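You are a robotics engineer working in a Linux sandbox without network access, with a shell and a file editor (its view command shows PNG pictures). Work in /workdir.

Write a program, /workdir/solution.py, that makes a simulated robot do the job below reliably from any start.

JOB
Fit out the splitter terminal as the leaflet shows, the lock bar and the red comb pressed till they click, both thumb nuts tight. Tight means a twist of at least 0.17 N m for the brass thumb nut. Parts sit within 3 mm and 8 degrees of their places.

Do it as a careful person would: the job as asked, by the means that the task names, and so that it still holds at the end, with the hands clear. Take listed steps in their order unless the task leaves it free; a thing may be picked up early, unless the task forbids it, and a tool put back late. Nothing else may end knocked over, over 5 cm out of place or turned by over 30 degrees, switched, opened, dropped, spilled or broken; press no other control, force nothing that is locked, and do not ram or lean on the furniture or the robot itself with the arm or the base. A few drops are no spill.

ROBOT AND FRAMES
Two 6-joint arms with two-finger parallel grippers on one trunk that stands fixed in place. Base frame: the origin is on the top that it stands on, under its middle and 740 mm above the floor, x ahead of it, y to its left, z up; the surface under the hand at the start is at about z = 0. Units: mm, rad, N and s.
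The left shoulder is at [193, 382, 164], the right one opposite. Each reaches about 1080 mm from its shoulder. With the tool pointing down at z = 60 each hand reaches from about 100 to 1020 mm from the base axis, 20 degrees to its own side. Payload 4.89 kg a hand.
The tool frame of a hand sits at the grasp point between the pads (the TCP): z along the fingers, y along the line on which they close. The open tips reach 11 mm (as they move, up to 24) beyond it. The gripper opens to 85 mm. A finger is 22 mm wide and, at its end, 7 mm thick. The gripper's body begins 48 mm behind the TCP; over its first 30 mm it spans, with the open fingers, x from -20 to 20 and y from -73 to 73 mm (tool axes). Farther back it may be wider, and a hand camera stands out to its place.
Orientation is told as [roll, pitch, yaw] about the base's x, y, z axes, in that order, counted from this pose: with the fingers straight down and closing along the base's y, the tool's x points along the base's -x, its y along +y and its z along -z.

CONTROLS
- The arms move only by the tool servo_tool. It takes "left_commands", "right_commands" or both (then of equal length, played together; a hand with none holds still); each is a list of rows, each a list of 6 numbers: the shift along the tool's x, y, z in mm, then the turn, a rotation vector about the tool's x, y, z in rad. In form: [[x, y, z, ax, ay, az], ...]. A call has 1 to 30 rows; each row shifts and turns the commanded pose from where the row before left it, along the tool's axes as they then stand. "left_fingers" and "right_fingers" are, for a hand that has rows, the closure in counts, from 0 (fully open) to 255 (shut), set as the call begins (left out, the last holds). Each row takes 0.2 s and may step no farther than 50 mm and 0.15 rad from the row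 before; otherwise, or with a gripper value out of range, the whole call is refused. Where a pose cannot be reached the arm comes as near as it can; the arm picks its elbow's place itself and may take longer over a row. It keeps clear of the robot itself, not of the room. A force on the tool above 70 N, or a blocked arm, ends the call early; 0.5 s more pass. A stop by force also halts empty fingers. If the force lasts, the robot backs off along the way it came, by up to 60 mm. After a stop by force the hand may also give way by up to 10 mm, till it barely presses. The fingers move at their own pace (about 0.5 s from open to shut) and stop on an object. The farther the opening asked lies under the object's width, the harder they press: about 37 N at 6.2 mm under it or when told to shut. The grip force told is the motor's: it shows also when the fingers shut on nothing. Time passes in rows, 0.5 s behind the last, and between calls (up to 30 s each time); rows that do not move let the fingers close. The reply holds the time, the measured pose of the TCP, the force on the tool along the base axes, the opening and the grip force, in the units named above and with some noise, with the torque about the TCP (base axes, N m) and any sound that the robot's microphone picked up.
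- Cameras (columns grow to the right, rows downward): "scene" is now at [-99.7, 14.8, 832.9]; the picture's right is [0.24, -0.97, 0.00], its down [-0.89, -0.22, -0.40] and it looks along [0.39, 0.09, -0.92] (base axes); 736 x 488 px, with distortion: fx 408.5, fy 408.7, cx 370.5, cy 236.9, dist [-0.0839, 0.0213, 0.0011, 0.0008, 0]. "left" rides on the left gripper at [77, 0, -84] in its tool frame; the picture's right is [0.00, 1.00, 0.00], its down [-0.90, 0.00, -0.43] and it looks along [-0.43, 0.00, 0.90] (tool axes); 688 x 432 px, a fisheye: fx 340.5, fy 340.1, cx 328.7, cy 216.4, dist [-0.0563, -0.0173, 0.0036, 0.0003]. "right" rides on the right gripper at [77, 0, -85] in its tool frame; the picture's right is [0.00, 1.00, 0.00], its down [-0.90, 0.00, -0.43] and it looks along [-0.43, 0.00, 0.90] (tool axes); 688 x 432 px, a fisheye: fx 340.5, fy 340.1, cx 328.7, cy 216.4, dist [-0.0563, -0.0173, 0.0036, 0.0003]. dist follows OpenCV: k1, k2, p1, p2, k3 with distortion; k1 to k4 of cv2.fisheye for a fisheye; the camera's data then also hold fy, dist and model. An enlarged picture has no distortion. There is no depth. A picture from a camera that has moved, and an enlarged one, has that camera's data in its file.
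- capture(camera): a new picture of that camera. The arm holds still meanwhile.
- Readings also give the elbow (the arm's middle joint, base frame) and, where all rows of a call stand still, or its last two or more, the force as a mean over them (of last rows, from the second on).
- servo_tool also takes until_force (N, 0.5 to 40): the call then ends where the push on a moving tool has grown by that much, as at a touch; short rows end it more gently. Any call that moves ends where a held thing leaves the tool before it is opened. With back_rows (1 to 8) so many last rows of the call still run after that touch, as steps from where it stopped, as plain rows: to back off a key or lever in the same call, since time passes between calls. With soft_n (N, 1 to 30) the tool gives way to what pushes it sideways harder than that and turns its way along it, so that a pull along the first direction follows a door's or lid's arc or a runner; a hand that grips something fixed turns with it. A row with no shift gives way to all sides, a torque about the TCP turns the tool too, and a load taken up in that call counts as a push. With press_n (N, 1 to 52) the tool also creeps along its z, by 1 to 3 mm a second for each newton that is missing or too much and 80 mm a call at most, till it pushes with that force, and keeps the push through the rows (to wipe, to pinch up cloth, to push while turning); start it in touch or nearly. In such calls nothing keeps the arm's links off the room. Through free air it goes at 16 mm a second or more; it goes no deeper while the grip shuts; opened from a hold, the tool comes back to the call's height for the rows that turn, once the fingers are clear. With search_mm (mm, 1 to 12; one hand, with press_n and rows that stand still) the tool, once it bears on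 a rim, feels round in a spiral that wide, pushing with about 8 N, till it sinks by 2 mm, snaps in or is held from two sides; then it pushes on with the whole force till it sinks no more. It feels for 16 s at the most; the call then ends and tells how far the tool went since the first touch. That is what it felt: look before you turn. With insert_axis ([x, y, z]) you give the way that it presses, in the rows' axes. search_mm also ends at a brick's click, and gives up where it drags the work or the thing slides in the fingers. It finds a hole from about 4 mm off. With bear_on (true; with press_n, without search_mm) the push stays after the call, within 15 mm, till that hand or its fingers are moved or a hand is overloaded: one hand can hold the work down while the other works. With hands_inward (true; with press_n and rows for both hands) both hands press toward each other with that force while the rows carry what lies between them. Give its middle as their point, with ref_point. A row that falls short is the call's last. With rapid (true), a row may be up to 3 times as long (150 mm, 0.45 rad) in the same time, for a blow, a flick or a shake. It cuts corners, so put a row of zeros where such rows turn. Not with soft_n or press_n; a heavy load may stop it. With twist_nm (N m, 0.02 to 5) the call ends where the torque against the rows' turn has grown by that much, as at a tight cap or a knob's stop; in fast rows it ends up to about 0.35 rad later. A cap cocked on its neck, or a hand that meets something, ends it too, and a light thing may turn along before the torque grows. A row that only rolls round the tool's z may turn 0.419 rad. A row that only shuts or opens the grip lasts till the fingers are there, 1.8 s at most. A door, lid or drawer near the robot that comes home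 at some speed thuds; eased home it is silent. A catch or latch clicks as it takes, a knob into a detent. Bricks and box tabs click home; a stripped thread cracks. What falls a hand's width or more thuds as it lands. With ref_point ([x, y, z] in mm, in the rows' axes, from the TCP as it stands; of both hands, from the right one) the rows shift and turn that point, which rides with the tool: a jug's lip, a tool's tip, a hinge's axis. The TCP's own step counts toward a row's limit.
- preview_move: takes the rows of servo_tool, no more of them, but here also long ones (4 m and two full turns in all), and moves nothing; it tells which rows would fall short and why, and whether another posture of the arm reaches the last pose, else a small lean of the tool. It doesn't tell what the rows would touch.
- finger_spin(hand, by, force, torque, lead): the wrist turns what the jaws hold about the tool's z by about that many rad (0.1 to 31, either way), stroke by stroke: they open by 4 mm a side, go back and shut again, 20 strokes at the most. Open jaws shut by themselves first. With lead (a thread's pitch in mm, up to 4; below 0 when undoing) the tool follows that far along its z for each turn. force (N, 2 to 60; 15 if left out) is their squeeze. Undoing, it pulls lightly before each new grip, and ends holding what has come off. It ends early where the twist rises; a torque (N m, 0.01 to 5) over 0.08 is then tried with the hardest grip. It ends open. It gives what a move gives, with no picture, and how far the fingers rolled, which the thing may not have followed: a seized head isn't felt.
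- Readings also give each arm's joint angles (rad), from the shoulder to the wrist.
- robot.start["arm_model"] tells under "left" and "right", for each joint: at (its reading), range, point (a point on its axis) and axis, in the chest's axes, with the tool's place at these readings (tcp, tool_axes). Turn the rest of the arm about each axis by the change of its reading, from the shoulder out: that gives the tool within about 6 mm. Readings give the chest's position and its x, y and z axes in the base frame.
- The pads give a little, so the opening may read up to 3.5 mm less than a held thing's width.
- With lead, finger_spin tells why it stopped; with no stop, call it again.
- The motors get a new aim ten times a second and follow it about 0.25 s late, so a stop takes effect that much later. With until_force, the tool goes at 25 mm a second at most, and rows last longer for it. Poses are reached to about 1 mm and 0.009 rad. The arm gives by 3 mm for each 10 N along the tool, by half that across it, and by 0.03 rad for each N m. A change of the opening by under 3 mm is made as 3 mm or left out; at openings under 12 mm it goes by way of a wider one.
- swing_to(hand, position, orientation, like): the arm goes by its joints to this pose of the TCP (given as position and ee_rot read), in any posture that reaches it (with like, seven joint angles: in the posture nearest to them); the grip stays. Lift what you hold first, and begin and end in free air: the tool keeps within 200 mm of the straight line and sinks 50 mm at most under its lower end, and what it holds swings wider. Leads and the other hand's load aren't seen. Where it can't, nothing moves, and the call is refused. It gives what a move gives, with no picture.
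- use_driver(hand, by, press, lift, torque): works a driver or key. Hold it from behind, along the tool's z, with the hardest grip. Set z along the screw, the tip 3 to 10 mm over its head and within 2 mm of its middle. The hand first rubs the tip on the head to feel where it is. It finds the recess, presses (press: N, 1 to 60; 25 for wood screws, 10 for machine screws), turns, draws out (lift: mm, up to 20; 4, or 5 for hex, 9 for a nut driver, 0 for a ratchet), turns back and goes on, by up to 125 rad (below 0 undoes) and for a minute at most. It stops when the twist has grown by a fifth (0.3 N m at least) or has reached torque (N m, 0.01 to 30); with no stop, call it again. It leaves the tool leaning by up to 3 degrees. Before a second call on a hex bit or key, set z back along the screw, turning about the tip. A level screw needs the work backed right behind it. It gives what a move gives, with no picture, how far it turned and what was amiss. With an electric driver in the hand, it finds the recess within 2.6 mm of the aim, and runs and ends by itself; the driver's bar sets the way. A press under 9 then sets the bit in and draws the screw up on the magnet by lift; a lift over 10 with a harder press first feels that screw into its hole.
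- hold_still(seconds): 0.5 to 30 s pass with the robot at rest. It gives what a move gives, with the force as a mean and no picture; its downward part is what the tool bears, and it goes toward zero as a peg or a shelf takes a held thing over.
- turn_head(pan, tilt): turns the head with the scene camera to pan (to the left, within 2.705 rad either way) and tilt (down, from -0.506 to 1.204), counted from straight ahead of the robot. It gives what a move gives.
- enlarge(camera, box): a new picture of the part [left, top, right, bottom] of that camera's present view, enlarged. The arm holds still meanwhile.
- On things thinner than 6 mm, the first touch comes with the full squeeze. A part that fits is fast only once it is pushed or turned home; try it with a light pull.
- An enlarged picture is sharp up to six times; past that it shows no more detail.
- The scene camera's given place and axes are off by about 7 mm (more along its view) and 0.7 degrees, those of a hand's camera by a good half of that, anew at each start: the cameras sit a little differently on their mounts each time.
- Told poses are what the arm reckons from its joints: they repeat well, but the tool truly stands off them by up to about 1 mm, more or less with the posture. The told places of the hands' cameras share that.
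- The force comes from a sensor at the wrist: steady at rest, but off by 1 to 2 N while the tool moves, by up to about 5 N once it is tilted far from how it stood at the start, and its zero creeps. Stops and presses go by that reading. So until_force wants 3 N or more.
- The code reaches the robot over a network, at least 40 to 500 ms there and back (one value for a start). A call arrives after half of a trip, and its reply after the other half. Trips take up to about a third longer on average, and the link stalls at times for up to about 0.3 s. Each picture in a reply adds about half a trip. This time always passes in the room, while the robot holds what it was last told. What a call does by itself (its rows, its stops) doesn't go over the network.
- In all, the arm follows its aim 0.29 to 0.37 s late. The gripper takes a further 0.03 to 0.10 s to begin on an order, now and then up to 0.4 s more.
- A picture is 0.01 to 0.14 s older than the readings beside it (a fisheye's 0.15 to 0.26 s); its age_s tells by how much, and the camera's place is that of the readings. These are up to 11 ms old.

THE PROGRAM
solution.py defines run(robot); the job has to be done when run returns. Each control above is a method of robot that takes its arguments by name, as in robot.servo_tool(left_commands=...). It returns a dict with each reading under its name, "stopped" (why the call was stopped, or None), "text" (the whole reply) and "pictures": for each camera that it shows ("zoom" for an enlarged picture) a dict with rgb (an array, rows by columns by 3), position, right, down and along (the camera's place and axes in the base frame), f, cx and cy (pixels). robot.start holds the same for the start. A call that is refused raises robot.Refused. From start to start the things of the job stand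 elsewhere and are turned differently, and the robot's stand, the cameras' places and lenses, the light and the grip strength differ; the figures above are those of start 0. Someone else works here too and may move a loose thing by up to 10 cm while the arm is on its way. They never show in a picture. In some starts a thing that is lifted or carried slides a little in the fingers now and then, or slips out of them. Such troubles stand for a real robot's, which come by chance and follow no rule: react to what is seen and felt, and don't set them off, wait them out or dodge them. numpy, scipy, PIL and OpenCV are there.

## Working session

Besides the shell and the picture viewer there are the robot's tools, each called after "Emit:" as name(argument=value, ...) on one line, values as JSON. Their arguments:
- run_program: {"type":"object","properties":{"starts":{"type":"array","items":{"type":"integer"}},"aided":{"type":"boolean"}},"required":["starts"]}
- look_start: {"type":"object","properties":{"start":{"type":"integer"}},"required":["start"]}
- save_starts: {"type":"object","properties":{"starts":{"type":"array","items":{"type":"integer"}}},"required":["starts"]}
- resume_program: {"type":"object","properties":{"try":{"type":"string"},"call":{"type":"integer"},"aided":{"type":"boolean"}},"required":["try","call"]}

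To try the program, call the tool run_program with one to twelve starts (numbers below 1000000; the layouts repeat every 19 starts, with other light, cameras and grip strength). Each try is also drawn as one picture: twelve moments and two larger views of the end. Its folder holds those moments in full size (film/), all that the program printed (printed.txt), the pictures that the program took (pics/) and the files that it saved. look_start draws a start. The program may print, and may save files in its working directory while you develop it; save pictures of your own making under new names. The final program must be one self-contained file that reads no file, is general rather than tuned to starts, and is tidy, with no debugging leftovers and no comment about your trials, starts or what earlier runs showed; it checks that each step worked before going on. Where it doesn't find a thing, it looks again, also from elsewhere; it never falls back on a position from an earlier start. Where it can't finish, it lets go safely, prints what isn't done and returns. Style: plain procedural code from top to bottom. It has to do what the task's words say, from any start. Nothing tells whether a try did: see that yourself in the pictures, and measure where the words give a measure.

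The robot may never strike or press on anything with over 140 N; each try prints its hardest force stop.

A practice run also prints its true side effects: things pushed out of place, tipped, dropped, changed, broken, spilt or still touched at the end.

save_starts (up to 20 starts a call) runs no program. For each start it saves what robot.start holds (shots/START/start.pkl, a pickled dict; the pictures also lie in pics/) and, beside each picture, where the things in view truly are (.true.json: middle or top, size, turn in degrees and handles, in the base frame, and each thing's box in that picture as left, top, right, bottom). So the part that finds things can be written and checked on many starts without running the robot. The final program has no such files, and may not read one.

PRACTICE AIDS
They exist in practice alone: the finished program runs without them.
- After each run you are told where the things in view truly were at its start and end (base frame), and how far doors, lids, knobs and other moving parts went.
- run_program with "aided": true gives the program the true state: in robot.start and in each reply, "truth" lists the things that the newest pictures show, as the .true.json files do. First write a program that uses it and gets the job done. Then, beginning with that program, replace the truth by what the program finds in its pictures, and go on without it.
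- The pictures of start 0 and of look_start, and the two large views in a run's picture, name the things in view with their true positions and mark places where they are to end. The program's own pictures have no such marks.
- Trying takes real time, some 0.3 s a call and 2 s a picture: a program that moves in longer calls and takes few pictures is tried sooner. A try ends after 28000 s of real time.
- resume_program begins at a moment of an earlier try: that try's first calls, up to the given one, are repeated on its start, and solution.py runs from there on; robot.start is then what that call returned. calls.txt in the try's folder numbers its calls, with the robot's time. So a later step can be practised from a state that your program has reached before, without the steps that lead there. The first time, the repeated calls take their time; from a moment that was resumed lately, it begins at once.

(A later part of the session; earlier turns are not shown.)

```bash
cd /workdir; cat src/c_vision.py src/d_find.py
```

```text
# ---------------------------------------------------------------- fitting shapes to pictures

def told_pose(picture):
    u, _, vt = np.linalg.svd(np.array([picture[k] for k in ("right", "down", "along")], float).T)
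    told = pose(picture["position"])
    told[:3, :3] = u @ vt
    return told


def as_view(picture, camera):
    """A picture with its camera's pose: as told (for a hand, by way of the tool's), and corrected."""
    told = told_pose(picture) if camera == "scene" else tool(camera) @ now.on_tool[camera]
    return dict(picture, told=told, eye=told @ now.mount[camera], camera=camera, screens=[])


def pixels(view, points):
    """Where points of the camera's frame show in the picture."""
    x, y, z = np.moveaxis(points, -1, 0)
    k = view.get("dist")
    if view.get("model") == "fisheye":
        r = np.hypot(x, y) + 1e-9
        t = np.minimum(np.arctan2(r, z), 1.5)
        s = t * np.polyval([*k[::-1], 1], t * t) / r
        x, y = x * s, y * s
    else:
        x, y = x / np.maximum(z, 1e-3), y / np.maximum(z, 1e-3)
        if view.get("model") == "radial":
            r2 = x * x + y * y
            s = np.polyval([k[4], k[1], k[0], 1], r2)
            x, y = (x * s + 2 * k[2] * x * y + k[3] * (r2 + 2 * x * x),
                    y * s + 2 * k[3] * x * y + k[2] * (r2 + 2 * y * y))
    return np.stack([view["f"] * x + view["cx"], view.get("fy", view["f"]) * y + view["cy"]], -1)


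def shown(view, T, points):
    return pixels(view, carry(inv(view["eye"]) @ T, points))


def zoom(view, T):
    """Pixels for each millimetre at that place."""
    return view["f"] / np.linalg.norm(T[:3, 3] - view["eye"][:3, 3])


def framed(view, uv):
    rows, columns = view["rgb"].shape[:2]
    return ((uv > 4) & (uv < (columns - 5, rows - 5))).all(-1)


def sample(image, uv, border=cv2.BORDER_REPLICATE):
    uv = np.asarray(uv, np.float32)
    return cv2.remap(image, uv[..., 0], uv[..., 1], cv2.INTER_LINEAR, borderMode=border)


def smoothed(view, sigma):
    if ("smooth", sigma) not in view:
        root = np.sqrt(view["rgb"].astype(np.float32) + 4)
        view["smooth", sigma] = cv2.GaussianBlur(root, (0, 0), sigma)
    return view["smooth", sigma]


def behind(hull, eye, points, skin):
    """Which points a convex solid, grown by skin, hides from the eye."""
    rate = (points - eye) @ hull[:, :3].T
    t = (skin - hull[:, :3] @ eye - hull[:, 3]) / np.where(np.abs(rate) < 1e-9, 1e-9, rate)
    return np.where(rate < 0, t, 0).max(1, initial=0) < np.where(rate >= 0, t, 1).min(1, initial=1)


def screened(view, points):
    """Which points (base frame) lie behind the things known to stand before the camera."""
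    hidden = np.zeros(len(points), bool)
    for model, T in view["screens"]:
        eye, local = carry(inv(T), view["eye"][:3, 3]), carry(inv(T), points)
        for hull in model.hulls:
            hidden |= behind(hull, eye, local, 0.3)
    return hidden


def edges_facing(model, eye):
    """Which of the model's edges are sharp and turned toward the eye, or are the rim of a round side."""
    facing = np.einsum("ijk,ik->ij", model.faces, unit(eye - model.ends[:, 0])) > 0.45 * (model.owner[:, None] < 0)
    return np.where(model.sharp, facing.any(1), facing[:, 0] != facing[:, 1])


def in_sight(model, eye, points, edge):
    """Which of these points, on those edges, the model's own solids leave in sight."""
    seen, owner = np.ones(len(points), bool), model.owner[edge]
    for k, hull in enumerate(model.hulls):
        seen[seen] = ~behind(hull, eye, points[seen], np.where(owner[seen] < 0, -0.05, 0.02)[:, None]) | (owner[seen] == k)
    return seen


def outline(model, view, T, spacing):
    """Points on the model's visible edges, with the edges' directions and the points' weights."""
    eye = carry(inv(T), view["eye"][:3, 3])
    a, b = model.ends[:, 0], model.ends[:, 1]
    edges = np.flatnonzero(edges_facing(model, eye))
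    across = np.linalg.norm(np.cross(b - a, unit(eye - a)), axis=1)
    length = (across * view["f"] / np.linalg.norm(eye - a, axis=1) / spacing)[edges]
    count = np.clip(length, 1, 200).astype(int)
    edge, weight = np.repeat(edges, count), np.repeat(np.minimum(length, 1), count)
    share = (np.arange(count.sum()) - np.repeat(count.cumsum() - count, count) + 0.5)
    points = a[edge] + (share / np.repeat(count, count))[:, None] * (b - a)[edge]
    keep = np.flatnonzero(framed(view, shown(view, T, points)))
    keep = keep[~screened(view, carry(T, points[keep]))]
    keep = keep[in_sight(model, eye, points[keep], edge[keep])]
    return points[keep], unit(b - a)[edge[keep]], weight[keep]


def normals(view, T, points, ways):
    uv = shown(view, T, points)
    return uv, unit(shown(view, T, points + 0.05 * ways) - uv)[:, ::-1] * (1, -1)


def edge_matches(model, view, T, reach, spacing=6):
    """For each point of the outline, the picture's edge next to it, within about reach pixels."""
    points, ways, weight = outline(model, view, T, spacing)
    if len(points) < 8:
        return None
    uv, normal = normals(view, T, points, ways)
    sigma = 0.8 if reach < 4 else 1.3 if reach < 12 else 2.5
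    step = 0.6 * sigma
    offsets = np.arange(-int(reach / step) - 2, int(reach / step) + 3) * step
    line = uv[:, None] + offsets[:, None] * normal[:, None]
    along = (normal[:, ::-1] * (1, -1))[:, None]
    profile = sum(sample(smoothed(view, sigma), line + s * along) for s in (-2, 0, 2)) / 3
    slope = np.linalg.norm(profile[:, 2:] - profile[:, :-2], axis=2)
    before, here, after, offsets = slope[:, :-2], slope[:, 1:-1], slope[:, 2:], offsets[2:-2]
    peaks = np.where((here >= before) & (here > after), here, 0)
    best = np.arange(len(uv)), (peaks * np.exp(-(offsets / reach) ** 2)).argmax(1)
    bend = np.minimum(before - 2 * here + after, -1e-6)
    off = offsets[best[1]] + step * np.clip(0.5 * (before - after) / bend, -0.5, 0.5)[best]
    return SimpleNamespace(points=points, normal=normal, uv=uv + off[:, None] * normal, off=off,
                           weight=weight * np.clip((peaks[best] - 0.15) / 0.8, 0, 1), total=weight.sum(), share=weight)


def adjust(model, views, place, sigma, reaches, spacing=6):
    """Least squares on edges. place(view, x) gives the model's pose in that view's camera frame
    for the unknowns x, which are expected within about sigma of zero."""
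    sigma = np.array(sigma, float)
    x = np.zeros(len(sigma))
    for reach in reaches:
        rows = []
        for view in views:
            found = edge_matches(model, view, view["eye"] @ place(view, x), reach, spacing)
            if found:
                error = np.array([
                    ((pixels(view, carry(place(view, x + d), found.points)) - found.uv) * found.normal).sum(1)
                    for d in np.vstack([0 * sigma, np.diag(sigma) * 0.01])])
                rows.append(((error[1:] - error[0]).T * 100, error[0], found.weight))
        if not rows:
            break
        J, error, weight = map(np.concatenate, zip(*rows))
        change = np.zeros(len(x))
        for width in (0.7, 0.42, 0.28, 0.21):
            w = weight / (1 + ((error + J @ change) / (width * reach)) ** 2) ** 2 / (0.7 * reach) ** 2
            change = -np.linalg.solve(J.T @ (J * w[:, None]) + np.eye(len(x)), J.T @ (w * error) + x / sigma)
        x = x + change * sigma
    return x


def agreement(model, view, T, within=1.2):
    """The share of the model's visible edges that the picture confirms."""
    found = edge_matches(model, view, T, 2.5 * within)
    return found.weight[np.abs(found.off) < within].sum() / found.total if found else 0


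def fit(model, view, T, sigma, reaches=(5, 3.5, 2.5, 2)):
    x = adjust(model, [view], lambda v, x: inv(v["eye"]) @ T @ twist(x), sigma, reaches)
    return T @ twist(x)


def slopes(view, sigma):
    """The picture's slope at each pixel, squared as a complex number: its angle is twice the normal's."""
    gx, gy = (cv2.Sobel(smoothed(view, sigma), -1, 1 - k, k) / 6.4 for k in (0, 1))
    return ((gx + 1j * gy) ** 2).sum(2)


def thin_edges(view, sigma, floor=0):
    """The picture's edges, so far as they are steeper than the floor, as thin lines of such numbers."""
    field = slopes(view, sigma)
    strength = np.sqrt(np.abs(field)) + 1e-6
    normal = np.sqrt(field) / strength
    grid, step = np.dstack(np.indices(strength.shape)[::-1]), np.dstack([normal.real, normal.imag])
    crest = strength >= np.maximum(sample(strength, grid + step), sample(strength, grid - step))
    return normal ** 2 * crest * np.clip(((strength - floor) * sigma - 0.06) / 0.3, 0, 1)


def edge_field(view, blur):
    """Those lines, blurred."""
    if ("edges", blur) not in view:
        field = view["new edges"] if "new edges" in view else thin_edges(view, max(0.8, blur / 2))
        view["edges", blur] = cv2.GaussianBlur(np.dstack([field.real, field.imag]), (0, 0), blur)
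    return view["edges", blur]


def search(model, view, starts, radius, step):
    """The best of these poses, each tried on a grid of level shifts (radius in mm, or one for x and y)."""
    blur = max(1.0, round(step * zoom(view, starts[0])) / 2)
    lines = [np.arange(-int(r / step), int(r / step) + 1) * step for r in np.broadcast_to(radius, 2)]
    shifts = carry(flat(yaw=yaw_of(starts[len(starts) // 2])), list(itertools.product(*lines, [0])))
    best, top = starts[0], 0
    for T in starts:
        points, ways, weight = outline(model, view, T, 4 * blur)
        if len(points) < 8:
            continue
        nx, ny = normals(view, T, points, ways)[1].T
        field = sample(edge_field(view, blur), shown(view, np.eye(4), carry(T, points) + shifts[:, None]))
        score = (field[..., 0] * (nx * nx - ny * ny) + field[..., 1] * 2 * nx * ny) @ weight / weight.sum()
        if score.max() > top:
            best, top = pose(shifts[score.argmax()]) @ T, score.max()
    return best

# ---------------------------------------------------------------- finding things

def top_view(view, area, z, grain):
    """The picture laid on a level plane: its points, their log colour and which of them show."""
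    x, y = np.meshgrid(np.arange(*area[:2], grain), np.arange(*area[2:], grain))
    points = np.stack([x, y, 0 * x + z], -1)
    uv = shown(view, np.eye(4), points)
    return points, np.log(sample(smoothed(view, 0.8), uv) ** 2 + 4), framed(view, uv)


def spots(paint, points, half, turns, least):
    """Places (x, y, yaw) where a rectangle of paint stands out from its surroundings, best first."""
    grain = points[0, 1, 0] - points[0, 0, 0]
    band = max(1.5 * grain, 0.3 * min(half))
    n = int((np.hypot(*half) + band) / grain) + 1
    x, y = np.mgrid[-n:n + 1, -n:n + 1][::-1] * grain
    scores = []
    for a in turns:
        out = np.maximum(np.abs(x * np.cos(a) + y * np.sin(a)) - half[0],
                         np.abs(y * np.cos(a) - x * np.sin(a)) - half[1])
        inside, around = out <= 0, (out > 0) & (out < band)
        scores.append(cv2.filter2D(paint.astype(np.float32), -1, inside / inside.sum() - around / around.sum()))
    best, turn = np.max(scores, 0), np.argmax(scores, 0)
    width = 2 * int(min(half) / grain) + 3
    peaks = np.argwhere((best >= cv2.dilate(best, np.ones((width, width)))) & (best > least))
    peaks = sorted(map(tuple, peaks), key=lambda at: -best[at])
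    return [(*points[at][:2], turns[turn[at]]) for at in peaks]


def find_housing(view):
    """The housing's pose from a picture of the whole bench, and how well it agrees."""
    points, colour, seen = top_view(view, (0, 700, -550, 550), 10, 6.0)
    blueness = colour[..., 2] - colour[..., 0]
    grey = np.clip((blueness - np.percentile(blueness[seen], 30)) / 0.2, 0, 1) * seen
    best = (None, 0)
    for x, y, yaw in spots(grey, points, (90, 140), np.radians(np.arange(-90, 90, 5)), 0.15)[:4]:
        for turn in (0, np.pi):
            T = search(HOUSING, view, [flat(x, y, 0, yaw + turn + a) @ flat(25) for a in (-0.05, 0, 0.05)], 18, 3)
            T = fit(HOUSING, view, T, (5, 5, 4, 0.005, 0.005, 0.03))
            best = max(best, (T, agreement(HOUSING, view, T)), key=lambda found: found[1])
    return best


def find_leaflet(view):
    """The middle of the foot of the leaflet that stands behind the housing, or None."""
    starts = [now.housing @ flat(165, -5, 0, yaw) @ LEAFLET_LEAN for yaw in np.radians(np.arange(-7, 7.1, 1))]
    T = fit(LEAFLET, view, search(LEAFLET, view, starts, 57.5, 2.5), (3, 3, 3, 0.01, 0.01, 0.01), (5, 4, 3))
    return T @ inv(LEAFLET_LEAN) if agreement(LEAFLET, view, T, 2) > 0.4 else None


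def paint_of(name, colour):
    """How much each point looks like that part, from its log colour counted from the bench's."""
    r, g, b = np.moveaxis(colour, -1, 0)
    blue = np.minimum((b - r - 0.25) / 0.2, (b - g - 0.1) / 0.12)
    grey, yellow = (b - r) / 0.2, (np.minimum(r, g) - b - 0.1) / 0.3
    black = np.minimum((-g - 0.3) / 0.5, np.minimum(grey + 0.7, 2.7 - grey))
    paint = {"green adapter": (g - np.maximum(r, b)) / 0.08, "blue adapter": blue, "drum": blue, "cover": blue,
             "lock bar": (r - b - 0.1) / 0.2, "comb": (r - g - 0.1) / 0.3,
             "grommet": black, "splitter": np.maximum(grey, yellow),
             "spacer": np.minimum(grey, 3.2 - grey), "thumb nut": np.maximum(yellow, np.minimum(grey, g / 0.1)),
             "cassette": np.minimum(b / 0.25, 3 - grey)}
    return np.clip(paint[name], 0, 1)


def along_bar(view, T, reach):
    """The lock bar's long edges leave its place along them open: find that by its ends."""
    return search(BAR_ENDS, view, [T @ flat(x) for x in range(-reach, reach + 1, 8)], (4, 0), 0.5)


def model_for(name, view, T):
    return KINDS[name].near if zoom(view, T) > 2.2 else KINDS[name]


def confirmed(name, view, T, within=1.2):
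    """How well the picture agrees with the part at that pose, from 0 to 1."""
    share = agreement(model_for(name, view, T), view, T, within)
    return min(share, 0.35 + agreement(BAR_ENDS, view, T, 1.3 * within)) if name == "lock bar" else share


def settle(name, view, T, radius, swing):
    """Fit a part that lies level within radius mm and swing rad of T."""
    kind = KINDS[name]
    step = 2 / kind.size[0] * kind.turns + 1e-4
    count = int(swing / step) * kind.turns
    T = search(kind, view, [T @ flat(yaw=k * step) for k in range(-count, count + 1)], radius, 1.25)
    reach = max(2.5, 1.1 * zoom(view, T))
    sigma, reaches = (2, 2, 0.2, 0.002, 0.002, step), (reach, reach, max(0.6 * reach, 2), 2)
    if name == "lock bar":
        T = along_bar(view, fit(kind, view, T, sigma, reaches), 72)
    T, model = fit(kind, view, T, sigma, reaches), model_for(name, view, T)
    return T if model is kind else fit(model, view, search(model, view, [T], (5, 1), 0.5), sigma, reaches)


def covers(name, T, points, margin):
    """Which points lie over the part's footprint, grown by the margin."""
    local, size = carry(inv(T), points)[..., :2], KINDS[name].size
    if KINDS[name].turns:
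        return (np.abs(local) < size[:2] + margin).all(-1)
    return np.linalg.norm(local, axis=-1) < size[0] + margin


def blocked(view, points):
    """Which points of the bench lie behind the robot, the housing or the furniture."""
    eye = view["eye"][:3, 3]
    rays = unit(points - eye)
    hidden = screened(view, points) | (np.abs(carry(inv(now.housing), points)[:, 1]) > 590)
    for *centre, radius in view["balls"]:
        hidden |= (rays @ (centre - eye)) > np.sqrt(max(((centre - eye) ** 2).sum() - (radius + 3) ** 2, 0))
    for into, half in now.furniture:
        hull = np.c_[np.vstack([np.eye(3), -np.eye(3)]), -np.tile(half, 2)]
        hidden |= behind(hull, carry(into, eye), carry(into, points), 0)
    return hidden


def colour_patches(name, half, points, paint):
    """Places (x, y, yaw, how far off that may be) where the part's colour shows."""
    patch = cv2.connectedComponents((paint > 0.5).astype(np.uint8))[1]
    paint = paint * ((np.bincount(patch.ravel())[patch] < 3 * np.prod(half + 5)) | (patch == 0))
    turns = np.linspace(0, np.pi, int(half[0] / 2) if KINDS[name].turns else 1, endpoint=False)
    return [(*place, 5 + min(half[0] / 4, 10)) for place in spots(paint, points, half, turns, 0.3)[:8]]


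def edge_patches(half, points, colour, seen):
    """The same for any patch of sharp edges that is large enough and belongs to nothing known."""
    edges = cv2.morphologyEx(colour, cv2.MORPH_GRADIENT, np.ones((3, 3))).max(-1) > 0.25
    edges &= cv2.erode(seen.astype(np.uint8), np.ones((5, 5))) > 0
    edges[edges] = block_gap(np.pad(points[edges], ((0, 0), (0, 1)))[:, None], now.shell + now.furniture) > 8
    for part in now.parts:
        edges &= ~covers(part.name, part.pose, points, 8)
    count, patch = cv2.connectedComponents(cv2.dilate(edges.astype(np.uint8), np.ones((3, 3))))
    places = []
    for k in range(1, count):
        (x, y), sides, angle = cv2.minAreaRect(points[patch == k][:, :2].astype(np.float32))
        if max(sides) > 1.3 * half[0] and min(sides) > 1.2 * half[1]:
            yaw = np.radians(angle + 90 * (sides[1] > sides[0]))
            places.append((x, y, yaw, np.clip(max(sides) / 2 - half[0] + 6, 10, 26)))
    return places[:14]


def scan(view, area, names, by_colour=True):
    """The parts of these kinds that the picture shows within the area, as (quality, name, pose).
    Glare can take a part's colour away: without by_colour, its edges alone count."""
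    view = dict(view, screens=view["screens"] + [(SHELL, now.housing)])
    points, colour, seen = top_view(view, area, 9, 2.0)
    seen[seen] = ~blocked(view, points[seen])
    if seen.sum() < 100:
        return []
    usual = np.median(colour[seen], 0)
    levels = np.clip((colour - usual) * seen[..., None] * 128 + 128.5, 0, 255).astype(np.uint8)
    bench = usual + cv2.medianBlur(levels, 91) / 128 - 1
    eye, found = view["eye"][:3, 3], []
    for name in sorted(set(names), key=lambda name: (-KINDS[name].size[0], name)):
        kind = KINDS[name]
        half = np.array({"cover": (12, 6), "drum": (18, 18)}.get(name, kind.size[:2]))
        for x, y, yaw, radius in (colour_patches(name, half, points, paint_of(name, colour - bench) * seen)
                                  if by_colour else edge_patches(half, points, colour, seen)):
            ground = sample(bench, [[((x - area[0]) / 2, (y - area[2]) / 2)]])
            x, y = eye[:2] + ((x, y) - eye[:2]) * (eye[2] - 0.8 * kind.size[2]) / (eye[2] - 9)
            if any(quality > 0.6 and covers(*part, (x, y, 0), 5) for quality, *part in found):
                continue
            T = settle(name, view, flat(x, y, 0, yaw), radius, np.pi / 2 if half[0] < 21 else 14 / half[0])
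            if block_gap(np.r_[T[:2, 3], 4, 0][None, None], now.shell)[0] < 4:
                continue
            grid = np.linspace(-0.8, 0.8, 7)
            uv = shown(view, T, [[(a * half[0], b * half[1], kind.size[2]) for a in grid] for b in grid])
            likeness = paint_of(name, np.log(sample(smoothed(view, 0.8), uv) ** 2 + 4) - ground) * framed(view, uv)
            least = 0 if by_colour or kind is ADAPTER else 0.8
            doubt = 0.7 ** sum(ghost.name == name and apart(ghost.pose, T) < 8 for ghost in now.ghosts)
            found.append((confirmed(name, view, T) * np.clip(likeness.mean() / 0.45, least, 1) * doubt, name, T))
    return found
```

```bash
cd /workdir; cat src/e0_fallen.py src/e_arm.py
```

```text
# ---------------------------------------------------------------- finding a part that has fallen

def news_in(view, name):
    """The picture with what is new in it: edges, and the part's colour, where no known thing explains them."""
    size = view["rgb"].shape[1::-1]
    u, v = np.meshgrid(np.arange(1.5, size[0], 4), np.arange(1.5, size[1], 4))
    rays = np.c_[(u.ravel() - view["cx"]) / view["f"], (v.ravel() - view["cy"]) / view["f"], np.ones(u.size)]
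    rays = rays @ view["eye"][:3, :3].T
    ground = view["eye"][:3, 3] - rays / np.minimum(rays[:, 2:], -0.1) * (view["eye"][2, 3] - 5)
    free = ~blocked(view, ground)
    bench = free & ~blocked(dict(view, screens=[(SHELL, now.housing)]), ground)
    colour = np.log(smoothed(view, 0.8) ** 2 + 4)
    colour = colour - np.median(sample(colour, np.dstack([u, v])).reshape(-1, 3)[bench if bench.any() else free], 0)
    paint = paint_of("lock bar" if name == "thumb nut" else name, colour)
    fresh = cv2.erode(cv2.resize(free.reshape(u.shape).astype(np.uint8), size), np.ones((9, 9)), borderValue=0)
    things = [(HOUSING, now.housing)] + [(KINDS[step.name].near, now.housing @ step.pose) for step in now.done]
    things += [(KINDS[part.name].whole, part.pose) for part in now.parts if framed(view, shown(view, part.pose, UP))]
    screens, new_paint = [thing for thing in things if thing[0] is not KINDS["cover"]], paint * fresh
    for model, T in things + [(SHELL, now.housing)]:
        others = dict(view, screens=[thing for thing in screens if thing[1] is not T])
        for at in shown(view, T, outline(model, others, T, 1.5)[0]).round().astype(int).tolist() * (model is not SHELL):
            cv2.circle(fresh, at, 2, 0, -1)
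        for solid in model.solids:
            corners = cv2.convexHull(shown(view, T, solid).clip(-5000, 5000).astype(np.int32))
            inside = cv2.fillConvexPoly(0 * fresh, corners, 1)
            if cv2.mean(paint, inside)[0] > 0.3:
                new_paint[cv2.dilate(inside, np.ones((5, 5))) > 0] = 0.3
    edges = thin_edges(view, 1.0, np.sqrt(np.abs(slopes(view, 3.0)))) * fresh
    return dict({**view, "new edges": edges}, fresh=fresh.astype(np.float32), screens=view["screens"] + screens,
                paint=cv2.GaussianBlur(cv2.dilate(new_paint, np.ones((3, 3))), (0, 0), 1.5))


def edge_dots(model, count):
    """Points spread over the model's edges, each with its piece of edge, and which show from each side."""
    a, b = model.ends[:, 0], model.ends[:, 1]
    length = np.linalg.norm(b - a, axis=1)
    along = np.r_[0, np.cumsum(length * model.sharp)]
    at = np.r_[np.interp((np.arange(count) + 0.5) / count * along[-1], along, np.arange(len(along))),
               np.flatnonzero(~model.sharp) + 0.5]
    edge = at.astype(int)
    points = a[edge] + (at % 1)[:, None] * (b - a)[edge]
    pieces = unit(b - a)[edge] * np.where(model.sharp, along[-1] / count, length)[edge, None]
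    height, turn = np.linspace(-1, 1, 600), np.arange(600) * 2.4
    sides = np.c_[np.sqrt(1 - height ** 2)[:, None] * np.c_[np.cos(turn), np.sin(turn)], height]
    shows = np.array([edges_facing(model, eye)[edge] & in_sight(model, eye, points, edge) for eye in 260 * sides])
    keep = shows.any(0)
    return SimpleNamespace(points=points[keep], pieces=pieces[keep], sides=sides.astype(np.float32), shows=shows[:, keep],
                           length=(shows @ np.linalg.norm(pieces, axis=1)).mean())


def rough_scores(dots, views, poses, blur):
    """For many poses at once: how much of the new edges and of the part's colour each explains."""
    score = 0
    for view in views:
        into = (inv(view["eye"]) @ poses).astype(np.float32)
        turn, shift = into[:, :3, :3], into[:, :3, 3]
        shows = dots.shows[(np.einsum("nij,ni->nj", turn, shift) @ dots.sides.T).argmin(1)]
        (x, y, z), (dx, dy, dz) = ((turn.reshape(-1, 3) @ v.T.astype(np.float32)).reshape(len(poses), 3, -1).swapaxes(0, 1)
                                   for v in (dots.points, dots.pieces))
        z = z + shift[:, 2:]
        x, y = (x + shift[:, :1]) / z, (y + shift[:, 1:2]) / z
        du, dv = dx - x * dz, dy - y * dz
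        size, uv = np.hypot(du, dv) + 1e-6, np.dstack([view["f"] * x + view["cx"], view["f"] * y + view["cy"]])
        field = sample(edge_field(view, blur), uv, cv2.BORDER_CONSTANT)
        match = (field[..., 0] * (dv * dv - du * du) - field[..., 1] * 2 * du * dv) * (2.5 * blur) / size ** 2
        score = score + ((np.clip(match, 0, 1) - 0.2) * size * shows).sum(1) / dots.length
        score = score + COLOUR_WORTH * sample(view["paint"], uv, cv2.BORDER_CONSTANT).mean(1)
    return score


def fine_score(kind, dots, views, T):
    """The same for one pose, with hidden edges left out; and the share of its edges that is confirmed."""
    gain = total = colour = 0
    for view in views:
        colour += sample(view["paint"], shown(view, T, dots.points[None]), cv2.BORDER_CONSTANT).mean()
        found = edge_matches(kind.whole, view, T, 3.5, 3)
        if found:
            length = sample(view["fresh"], found.uv[None])[0] * 3 / zoom(view, T)
            gain, total = gain + length @ (found.weight * (np.abs(found.off) < 1.4)), total + length @ found.share
    return (gain - 0.4 * total) / dots.length + COLOUR_WORTH * colour, gain / (total + 0.1 * dots.length), colour / len(views)


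COLOUR_WORTH = 0.6


def random_poses(kind, dots, views, spot, reach, dice):
    """Poses that put a point of the part's edges where all the pictures show something new."""
    cells = carry(spot, np.mgrid[-reach:reach:2, -reach:reach:2, 2:66:2].reshape(3, -1, 32).transpose(1, 2, 0))
    busy, count = np.ones(cells.shape[:2]), 80000
    for view in views:
        density = cv2.GaussianBlur(np.abs(view["new edges"]), (0, 0), 1.5 * zoom(view, spot))
        news = np.minimum(density * zoom(view, spot), 0.25) * (0.4 + view["paint"])
        busy *= sample(news, shown(view, np.eye(4), cells), cv2.BORDER_CONSTANT) + 0.004
    anchors = cells.reshape(-1, 3)[dice.choice(busy.size, count, p=busy.ravel() / busy.sum())]
    tilts = dice.normal(0, 1, (count, 3)) * (min(0.4, 12 / kind.size[1]), min(0.4, 12 / kind.size[0]), 0)
    tilts[:count // 2, 0] = dice.uniform(-np.pi, np.pi, count // 2)
    turns = Rotation.from_euler("xyz", tilts + dice.uniform(0, 2 * np.pi, (count, 1)) * UP).as_matrix()
    if kind.size[0] < 30:
        turns[:count // 2] = Rotation.random(count // 2, dice).as_matrix()
    poses = np.tile(np.eye(4), (count, 1, 1))
    poses[:, :3, :3] = turns
    poses[:, :3, 3] = anchors - np.einsum("nij,nj->ni", turns, dice.choice(dots.points, count))
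    return poses


def jolted(kind, poses, size, dice):
    """The poses, each shifted and turned about the part's middle by about that many mm."""
    half = kind.size * (1, 1, 0.5)
    jolt = dice.normal(0, size, (len(poses), 6)) * (dice.random((len(poses), 6)) < 0.5)
    steps = np.tile(np.eye(4), (len(poses), 1, 1))
    steps[:, :3, :3] = Rotation.from_rotvec(jolt[:, 3:] / np.sqrt(half @ half - half ** 2) * 1.5).as_matrix()
    steps[:, :3, 3] = jolt[:, :3] * (max(1, half[0] / 25), 1, 1) + half[2] * (UP - steps[:, :3, 2])
    return poses @ steps


def best_of_each_tilt(poses, score, count):
    """Indices of the best poses among the upright ones, the leaning, the lying, and so on."""
    order = np.argsort(-score)
    band = np.round(np.arccos(np.clip(poses[order, 2, 2], -1, 1)) / (np.pi / 6))
    return [order[band == k][:count] for k in range(7)]


def likely_poses(kind, dots, views, spot, reach):
    """Random poses, improved step by step on ever sharper pictures. Returns the best of them."""
    dice, corners = np.random.default_rng(reach), np.c_[slab(*kind.size[:2] * 0.7, 0, kind.size[2]), np.ones(8)]

    def scores(poses, blur):
        sunk = np.minimum(poses[:, 2] @ corners.T + 2, 0).min(1)
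        return 0.1 * sunk + np.concatenate([rough_scores(dots, views, some, round(blur * zoom(views[0], spot), 1))
                                            for some in np.array_split(poses, len(poses) // 1500 + 1)])

    poses = random_poses(kind, dots, views, spot, reach, dice)
    for size, count, rounds in ((2.5, 800, 15), (1.6, 400, 40), (1.0, 200, 80), (0.6, 80, 100)):
        score = scores(poses, size)
        best = np.concatenate(best_of_each_tilt(poses, score, count))
        poses, score = poses[best], score[best]
        for _ in range(rounds):
            tried = jolted(kind, poses, size, dice)
            gained = scores(tried, size)
            poses[gained > score], score = tried[gained > score], np.maximum(score, gained)
    return poses[np.concatenate(best_of_each_tilt(poses, score, 1))]


def find_fallen(name, views, spot):
    """The part's pose in any position near the spot, and how well the pictures agree."""
    kind, found = KINDS[name], []
    views, dots, foot = [news_in(view, name) for view in views], edge_dots(kind.whole, 110), flat(z=-kind.size[2] / 2)
    for reach in (130, int(kind.size[0]) + 8):
        for start, flip in itertools.product(likely_poses(kind, dots, views, spot, reach), (0, np.pi)):
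            T = start @ inv(foot) @ pose(turn=(flip, 0, 0))
            x = adjust(kind.whole, views, lambda v, x: inv(v["eye"]) @ T @ twist(x) @ foot,
                       (2, 2, 2, 0.1, 0.1, 0.1), (4, 3, 2.5), 4)
            T = T @ twist(x) @ foot
            found.append((*fine_score(kind, dots, views, T), T))
        best = max(found, key=lambda f: f[0])
        spot = flat(*(best[3] @ inv(foot))[:2, 3])
    now.found = found  # DEV
    now.views = views  # DEV
    return best

# ---------------------------------------------------------------- the arms and the room they need

SIDES = {"left": 1, "right": -1}
UP = np.array([0.0, 0.0, 1.0])
STILL = [[0] * 6]


def other(hand):
    return "left" if hand == "right" else "right"


def tool(hand):
    turn = Rotation.from_euler("xyz", now.reply[hand + "_ee_rot"]).as_rotvec()
    return pose(now.reply[hand + "_position"], turn) @ DOWN


def opening(hand):
    return now.reply[hand + "_gripper_width"]


def tip_depth(width):
    """How far the finger tips reach beyond the TCP at this opening."""
    return np.sqrt(57.1 ** 2 - (width / 2 - 4.9) ** 2) - 32


def links(hand, tcp, axis):
    """The arm's joints, elbow up, for rows of TCP positions and tool axes."""
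    side = SIDES[hand]
    shoulder = np.array([60.0, 420 * side, 164]) + 0 * tcp
    wrist = tcp - 242 * axis
    x, y, _ = (wrist - shoulder).T
    heading = np.arctan2(y, x) + side * np.arcsin(134 / np.maximum(np.hypot(x, y), 134))
    ahead = np.stack([np.cos(heading), np.sin(heading), 0 * x], 1)
    inward = side * np.cross(ahead, UP)
    across = side * np.cross(axis, inward)
    fifth = unit(across)
    span = wrist + 100 * fifth - shoulder
    u, v = (span * ahead).sum(1), span[:, 2]
    bend = np.arccos(np.clip((u * u + v * v - 425 ** 2 - 392.2 ** 2) / (2 * 425 * 392.2), -1, 1))
    lift = np.arctan2(u, v) - np.arctan2(392.2 * np.sin(bend), 425 + 392.2 * np.cos(bend))
    elbow = shoulder + 425 * (np.sin(lift)[:, None] * ahead + np.cos(lift)[:, None] * UP)
    free = ((np.hypot(x, y) > 165) & (np.abs(heading) < 2.5) & (bend > 0.3) & (bend < 2.745)
            & (lift > -1.3) & (np.linalg.norm(across, axis=1) > 0.5))
    return SimpleNamespace(shoulder=shoulder, elbow=elbow, wrist=wrist, fifth=fifth, inward=inward, free=free)


def stance_of(hand, poses):
    """Tool poses as rows of position, lean (two numbers) and the last joint's angle."""
    x, axis, tcp = poses[:, :3, 0], poses[:, :3, 2], poses[:, :3, 3]
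    fifth = links(hand, tcp, axis).fifth
    spin = np.arctan2((np.cross(fifth, x) * axis).sum(1), (fifth * x).sum(1))
    return np.c_[tcp, -axis[:, :2], spin]


def poses_of(hand, stances):
    tcp, lean, spin = stances[:, :3], stances[:, 3:5], stances[:, 5:]
    axis = -np.c_[lean, np.sqrt(1 - (lean ** 2).sum(1))]
    fifth = links(hand, tcp, axis).fifth
    x = np.cos(spin) * fifth + np.sin(spin) * np.cross(axis, fifth)
    poses = np.tile(np.eye(4), (len(tcp), 1, 1))
    poses[:, :3] = np.stack([x, np.cross(axis, x), axis, tcp], 2)
    return poses


def hand_balls(width):
    """Balls (x, y, z, radius) that fill the gripper and its camera, in the tool frame."""
    tip, y = tip_depth(width), width / 2
    finger = [(x, y + 3.5, tip - 3.5, 3.5) for x in (-8, -2.7, 2.7, 8)]
    finger += [(x, y + 6.7, tip - z, 6.7) for x in (-5, 5) for z in (12, 22, 33)]
    finger += [(0, y + 14, tip - 55, 20), (0, 40 + width / 7, width / 3 - 73, 22), (0, 46, -85, 24)]
    body = [(0, 0, -80, 38), (0, 0, -110, 42), (0, 0, -145, 42), (-40, 0, -88, 19), (-40, 0, -115, 19),
            (55, 0, -112, 20), (81, -10, -99, 25), (81, 10, -99, 25)]
    return np.vstack([finger, np.array(finger) * (1, -1, 1, 1), body])


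def arm_balls(hand, poses, carried):
    """Balls that fill the arm, as its root, its middle and its end with what that carries."""
    axis, tcp = poses[:, :3, 2], poses[:, :3, 3]
    a = links(hand, tcp, axis)
    side, first = a.inward, a.wrist + 100 * a.fifth
    root = [(a.shoulder - 120 * UP, 72), (a.shoulder - 60 * UP, 62), (a.shoulder + 10 * UP, 62)]
    root += [(a.shoulder + d * side, 62) for d in (60, 110, 160)]
    root += [(a.shoulder + 138 * side + t * (a.elbow - a.shoulder), 55) for t in np.linspace(0.12, 0.88, 7)]
    middle = [(a.elbow + d * side, 60) for d in (160, 80, 7)]
    middle += [(a.elbow + 7 * side + t * (first - 134 * side - a.elbow), 44) for t in np.linspace(0.12, 1, 8)]
    middle += [(first - d * side, 43) for d in (145, 60, 0)]
    end = [(a.wrist + 50 * a.fifth, 42), (a.wrist - 15 * axis, 44), (a.wrist + 45 * axis, 42)]
    end += [(poses[:, :3, :3] @ ball[:3] + tcp, ball[3]) for ball in carried]
    return [np.stack([np.c_[p, np.full(len(p), r)] for p, r in group], 1) for group in (root, middle, end)], a.free


def mast_balls():
    pan = now.reply["head pan, tilt"][0]
    c, s = np.cos(pan), np.sin(pan)
    balls = [(0, 0, 10, 56), (0, 0, 55, 42)] + [(d * c, d * s, 92, 26) for d in (-25, 0, 27, 54)]
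    balls += [(-100 * t * c, -100 * t * s, 100 + 730 * t, 28 + 50 * t) for t in np.linspace(0.04, 1, 18)]
    return np.array([balls])


def ball_gap(A, B):
    between = np.linalg.norm(A[:, :, None, :3] - B[:, None, :, :3], axis=-1)
    return (between - A[:, :, None, 3] - B[:, None, :, 3]).min((1, 2))


def block(T, x0, x1, y0, y1, z0, z1):
    """A box-shaped obstacle: the transform into its own frame and its half sizes."""
    low, high = np.array([x0, y0, z0]), np.array([x1, y1, z1])
    return inv(T @ pose((low + high) / 2)), (high - low) / 2


def block_gap(balls, blocks):
    gap = np.full(len(balls), 99.0)
    for into, half in blocks:
        out = np.abs(carry(into, balls[..., :3])) - half
        distance = np.linalg.norm(np.maximum(out, 0), axis=-1) + np.minimum(out.max(-1), 0)
        gap = np.minimum(gap, (distance - balls[..., 3]).min(1))
    return gap


def room_left(hand, poses, carried, beside=None):
    """For each tool pose, the millimetres to spare toward the robot itself and the furniture."""
    poses = np.reshape(poses, (-1, 4, 4))
    (root, middle, end), free = arm_balls(hand, poses, carried)
    there = tool(other(hand)) if beside is None else beside
    partner = np.hstack(arm_balls(other(hand), there[None], hand_balls(85))[0])
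    moving = np.hstack([root[:, 3:], middle, end])
    spare = np.min([ball_gap(end, root) - 27, ball_gap(moving, partner) - 27,
                    ball_gap(moving, mast_balls()) - 4, block_gap(moving, now.furniture) - 6], 0)
    return np.where(free & (np.abs(stance_of(hand, poses)[:, 5]) < 2.97), spare, -99)


# ---------------------------------------------------------------- moving

def call(control, **arguments):
    now.reply = {**now.reply, "heard": "", **getattr(now.robot, control)(**arguments)}
    now.heard |= "snap" in str(now.reply["heard"]) or "click" in str(now.reply["heard"])
    return now.reply


def rows_through(poses):
    return [six_of(inv(A) @ B).tolist() for A, B in zip(poses, poses[1:])]


def servo(hand, rows, width=None, **options):
    """Play rows; width (mm) is the opening to ask for. Returns why the robot stopped, or None."""
    if width is not None:
        options[hand + "_fingers"] = int(np.clip(round((85.2 - width) * 3), 0, 255))
    for first in range(0, len(rows), 30):
        if call("servo_tool", **{hand + "_commands": rows[first:first + 30]}, **options)["stopped"]:
            break
    return now.reply["stopped"]


def on_grid(hand, goal, pivot=(0, 0, 0)):
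    """The arm moves in whole millimetres and half degrees: the nearest such pose, for the pivot point."""
    here, notch = tool(hand), np.radians(0.5)
    turn = Rotation.from_matrix(goal[:3, :3] @ here[:3, :3].T).as_rotvec()
    T = pose(turn=np.round(turn / notch) * notch) @ here
    T[:3, 3] += carry(goal, pivot) - carry(T, pivot)
    T[:3, 3] = here[:3, 3] + np.round(T[:3, 3] - here[:3, 3])
    return T


def straight(hand, goal, step=25, rest=0, **options):
    """Go straight to the goal in rows of at most step mm, then stand for rest rows."""
    start = tool(hand)
    way = six_of(inv(start) @ goal)
    n = int(max(np.linalg.norm(way[:3]) / step, np.linalg.norm(way[3:]) / 0.12)) + 1
    rows = rows_through([start @ twist(way * k / n) for k in range(n + 1)])
    return servo(hand, rows + STILL * rest, **options)


def path_through(hand, stances):
    """Tool poses along a chain of stances, near enough to each other to be the ends of rows."""
    path = [stances[:1]]
    for a, b in zip(stances, stances[1:]):
        poses = poses_of(hand, np.linspace(a, b, 25))
        steps = np.array([six_of(inv(A) @ B) for A, B in zip(poses, poses[1:])])
        size = np.maximum(np.linalg.norm(steps[:, :3], axis=1) / 40, np.linalg.norm(steps[:, 3:], axis=1) / 0.125)
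        gone = np.r_[0, np.cumsum(size + 1e-6)]
        share = np.interp(np.linspace(0, gone[-1], int(gone[-1]) + 2)[1:], gone, np.linspace(0, 1, 25))
        path.append(a + share[:, None] * (b - a))
    return poses_of(hand, np.vstack(path))


def route(hand, goal, carried, beside=None):
    """Free poses from where the hand is to the goal, above all that lies on the bench, or None."""
    def spare(poses):
        low = block_gap(arm_balls(hand, poses, carried)[0][2], now.low_ground)
        return np.minimum(room_left(hand, poses, carried, beside), low)

    ends = np.array([tool(hand), goal])
    first, last = stance_of(hand, ends)
    least = min(0, spare(ends).min()) - 1
    dice = np.random.default_rng(0)
    for attempt in range(250):
        shares = [(), (0.5,), (0, 1), (0.3, 0.7)][attempt and attempt % 3 + 1]
        vias = np.array([first + share * (last - first) for share in shares]).reshape(-1, 6)
        size = min(25 + 3 * attempt, 180)
        vias[:, :3] += dice.normal((0, 0, 0.6), 0.5, (len(vias), 3)) * size
        vias[:, 3:] *= dice.uniform(0.3, 1.1, (len(vias), 3)) ** (attempt > 10)
        stances = np.vstack([first, vias, last])
        if spare(poses_of(hand, stances)).min() > least:
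            path = path_through(hand, stances)
            if spare(path).min() > least:
                return path
    return None


def part_balls(name):
    """Balls that fill the lowest layer of a part."""
    x, y, _ = KINDS[name].size - 4
    return np.array([(a, b, 4, 4) for a in np.linspace(-x, x, int(x / 7) + 2) for b in np.linspace(-y, y, int(y / 10) + 2)])


def carried_by(hand, width=None):
    """Balls that fill the hand, at its present opening or the one asked for, and its load."""
    balls = hand_balls(opening(hand) if width is None else width)
    if now.held and now.held.hand == hand:
        load = part_balls(now.held.name)
        balls = np.vstack([balls, np.c_[carry(now.held.pose, load[:, :3]), load[:, 3]]])
    return balls


def travel(hand, goal, width=None):
    """Go to the goal by a free way. Returns whether the hand got there."""
    for _ in range(3):
        path = route(hand, goal, carried_by(hand, width))
        if path is None or servo(hand, rows_through(path), width):
            return False
        miss = six_of(inv(goal) @ tool(hand))
        if np.linalg.norm(miss[:3]) < 8 and np.linalg.norm(miss[3:]) < 0.04:
            return True
    return False


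def rest_pose(hand):
    """High up, with the shoulder turned away from the work."""
    return flat(190, 170 * SIDES[hand], 620, -0.8 * SIDES[hand]) @ DOWN


def rest(hand):
    return np.linalg.norm(tool(hand)[:3, 3] - rest_pose(hand)[:3, 3]) < 15 or travel(hand, rest_pose(hand))
```

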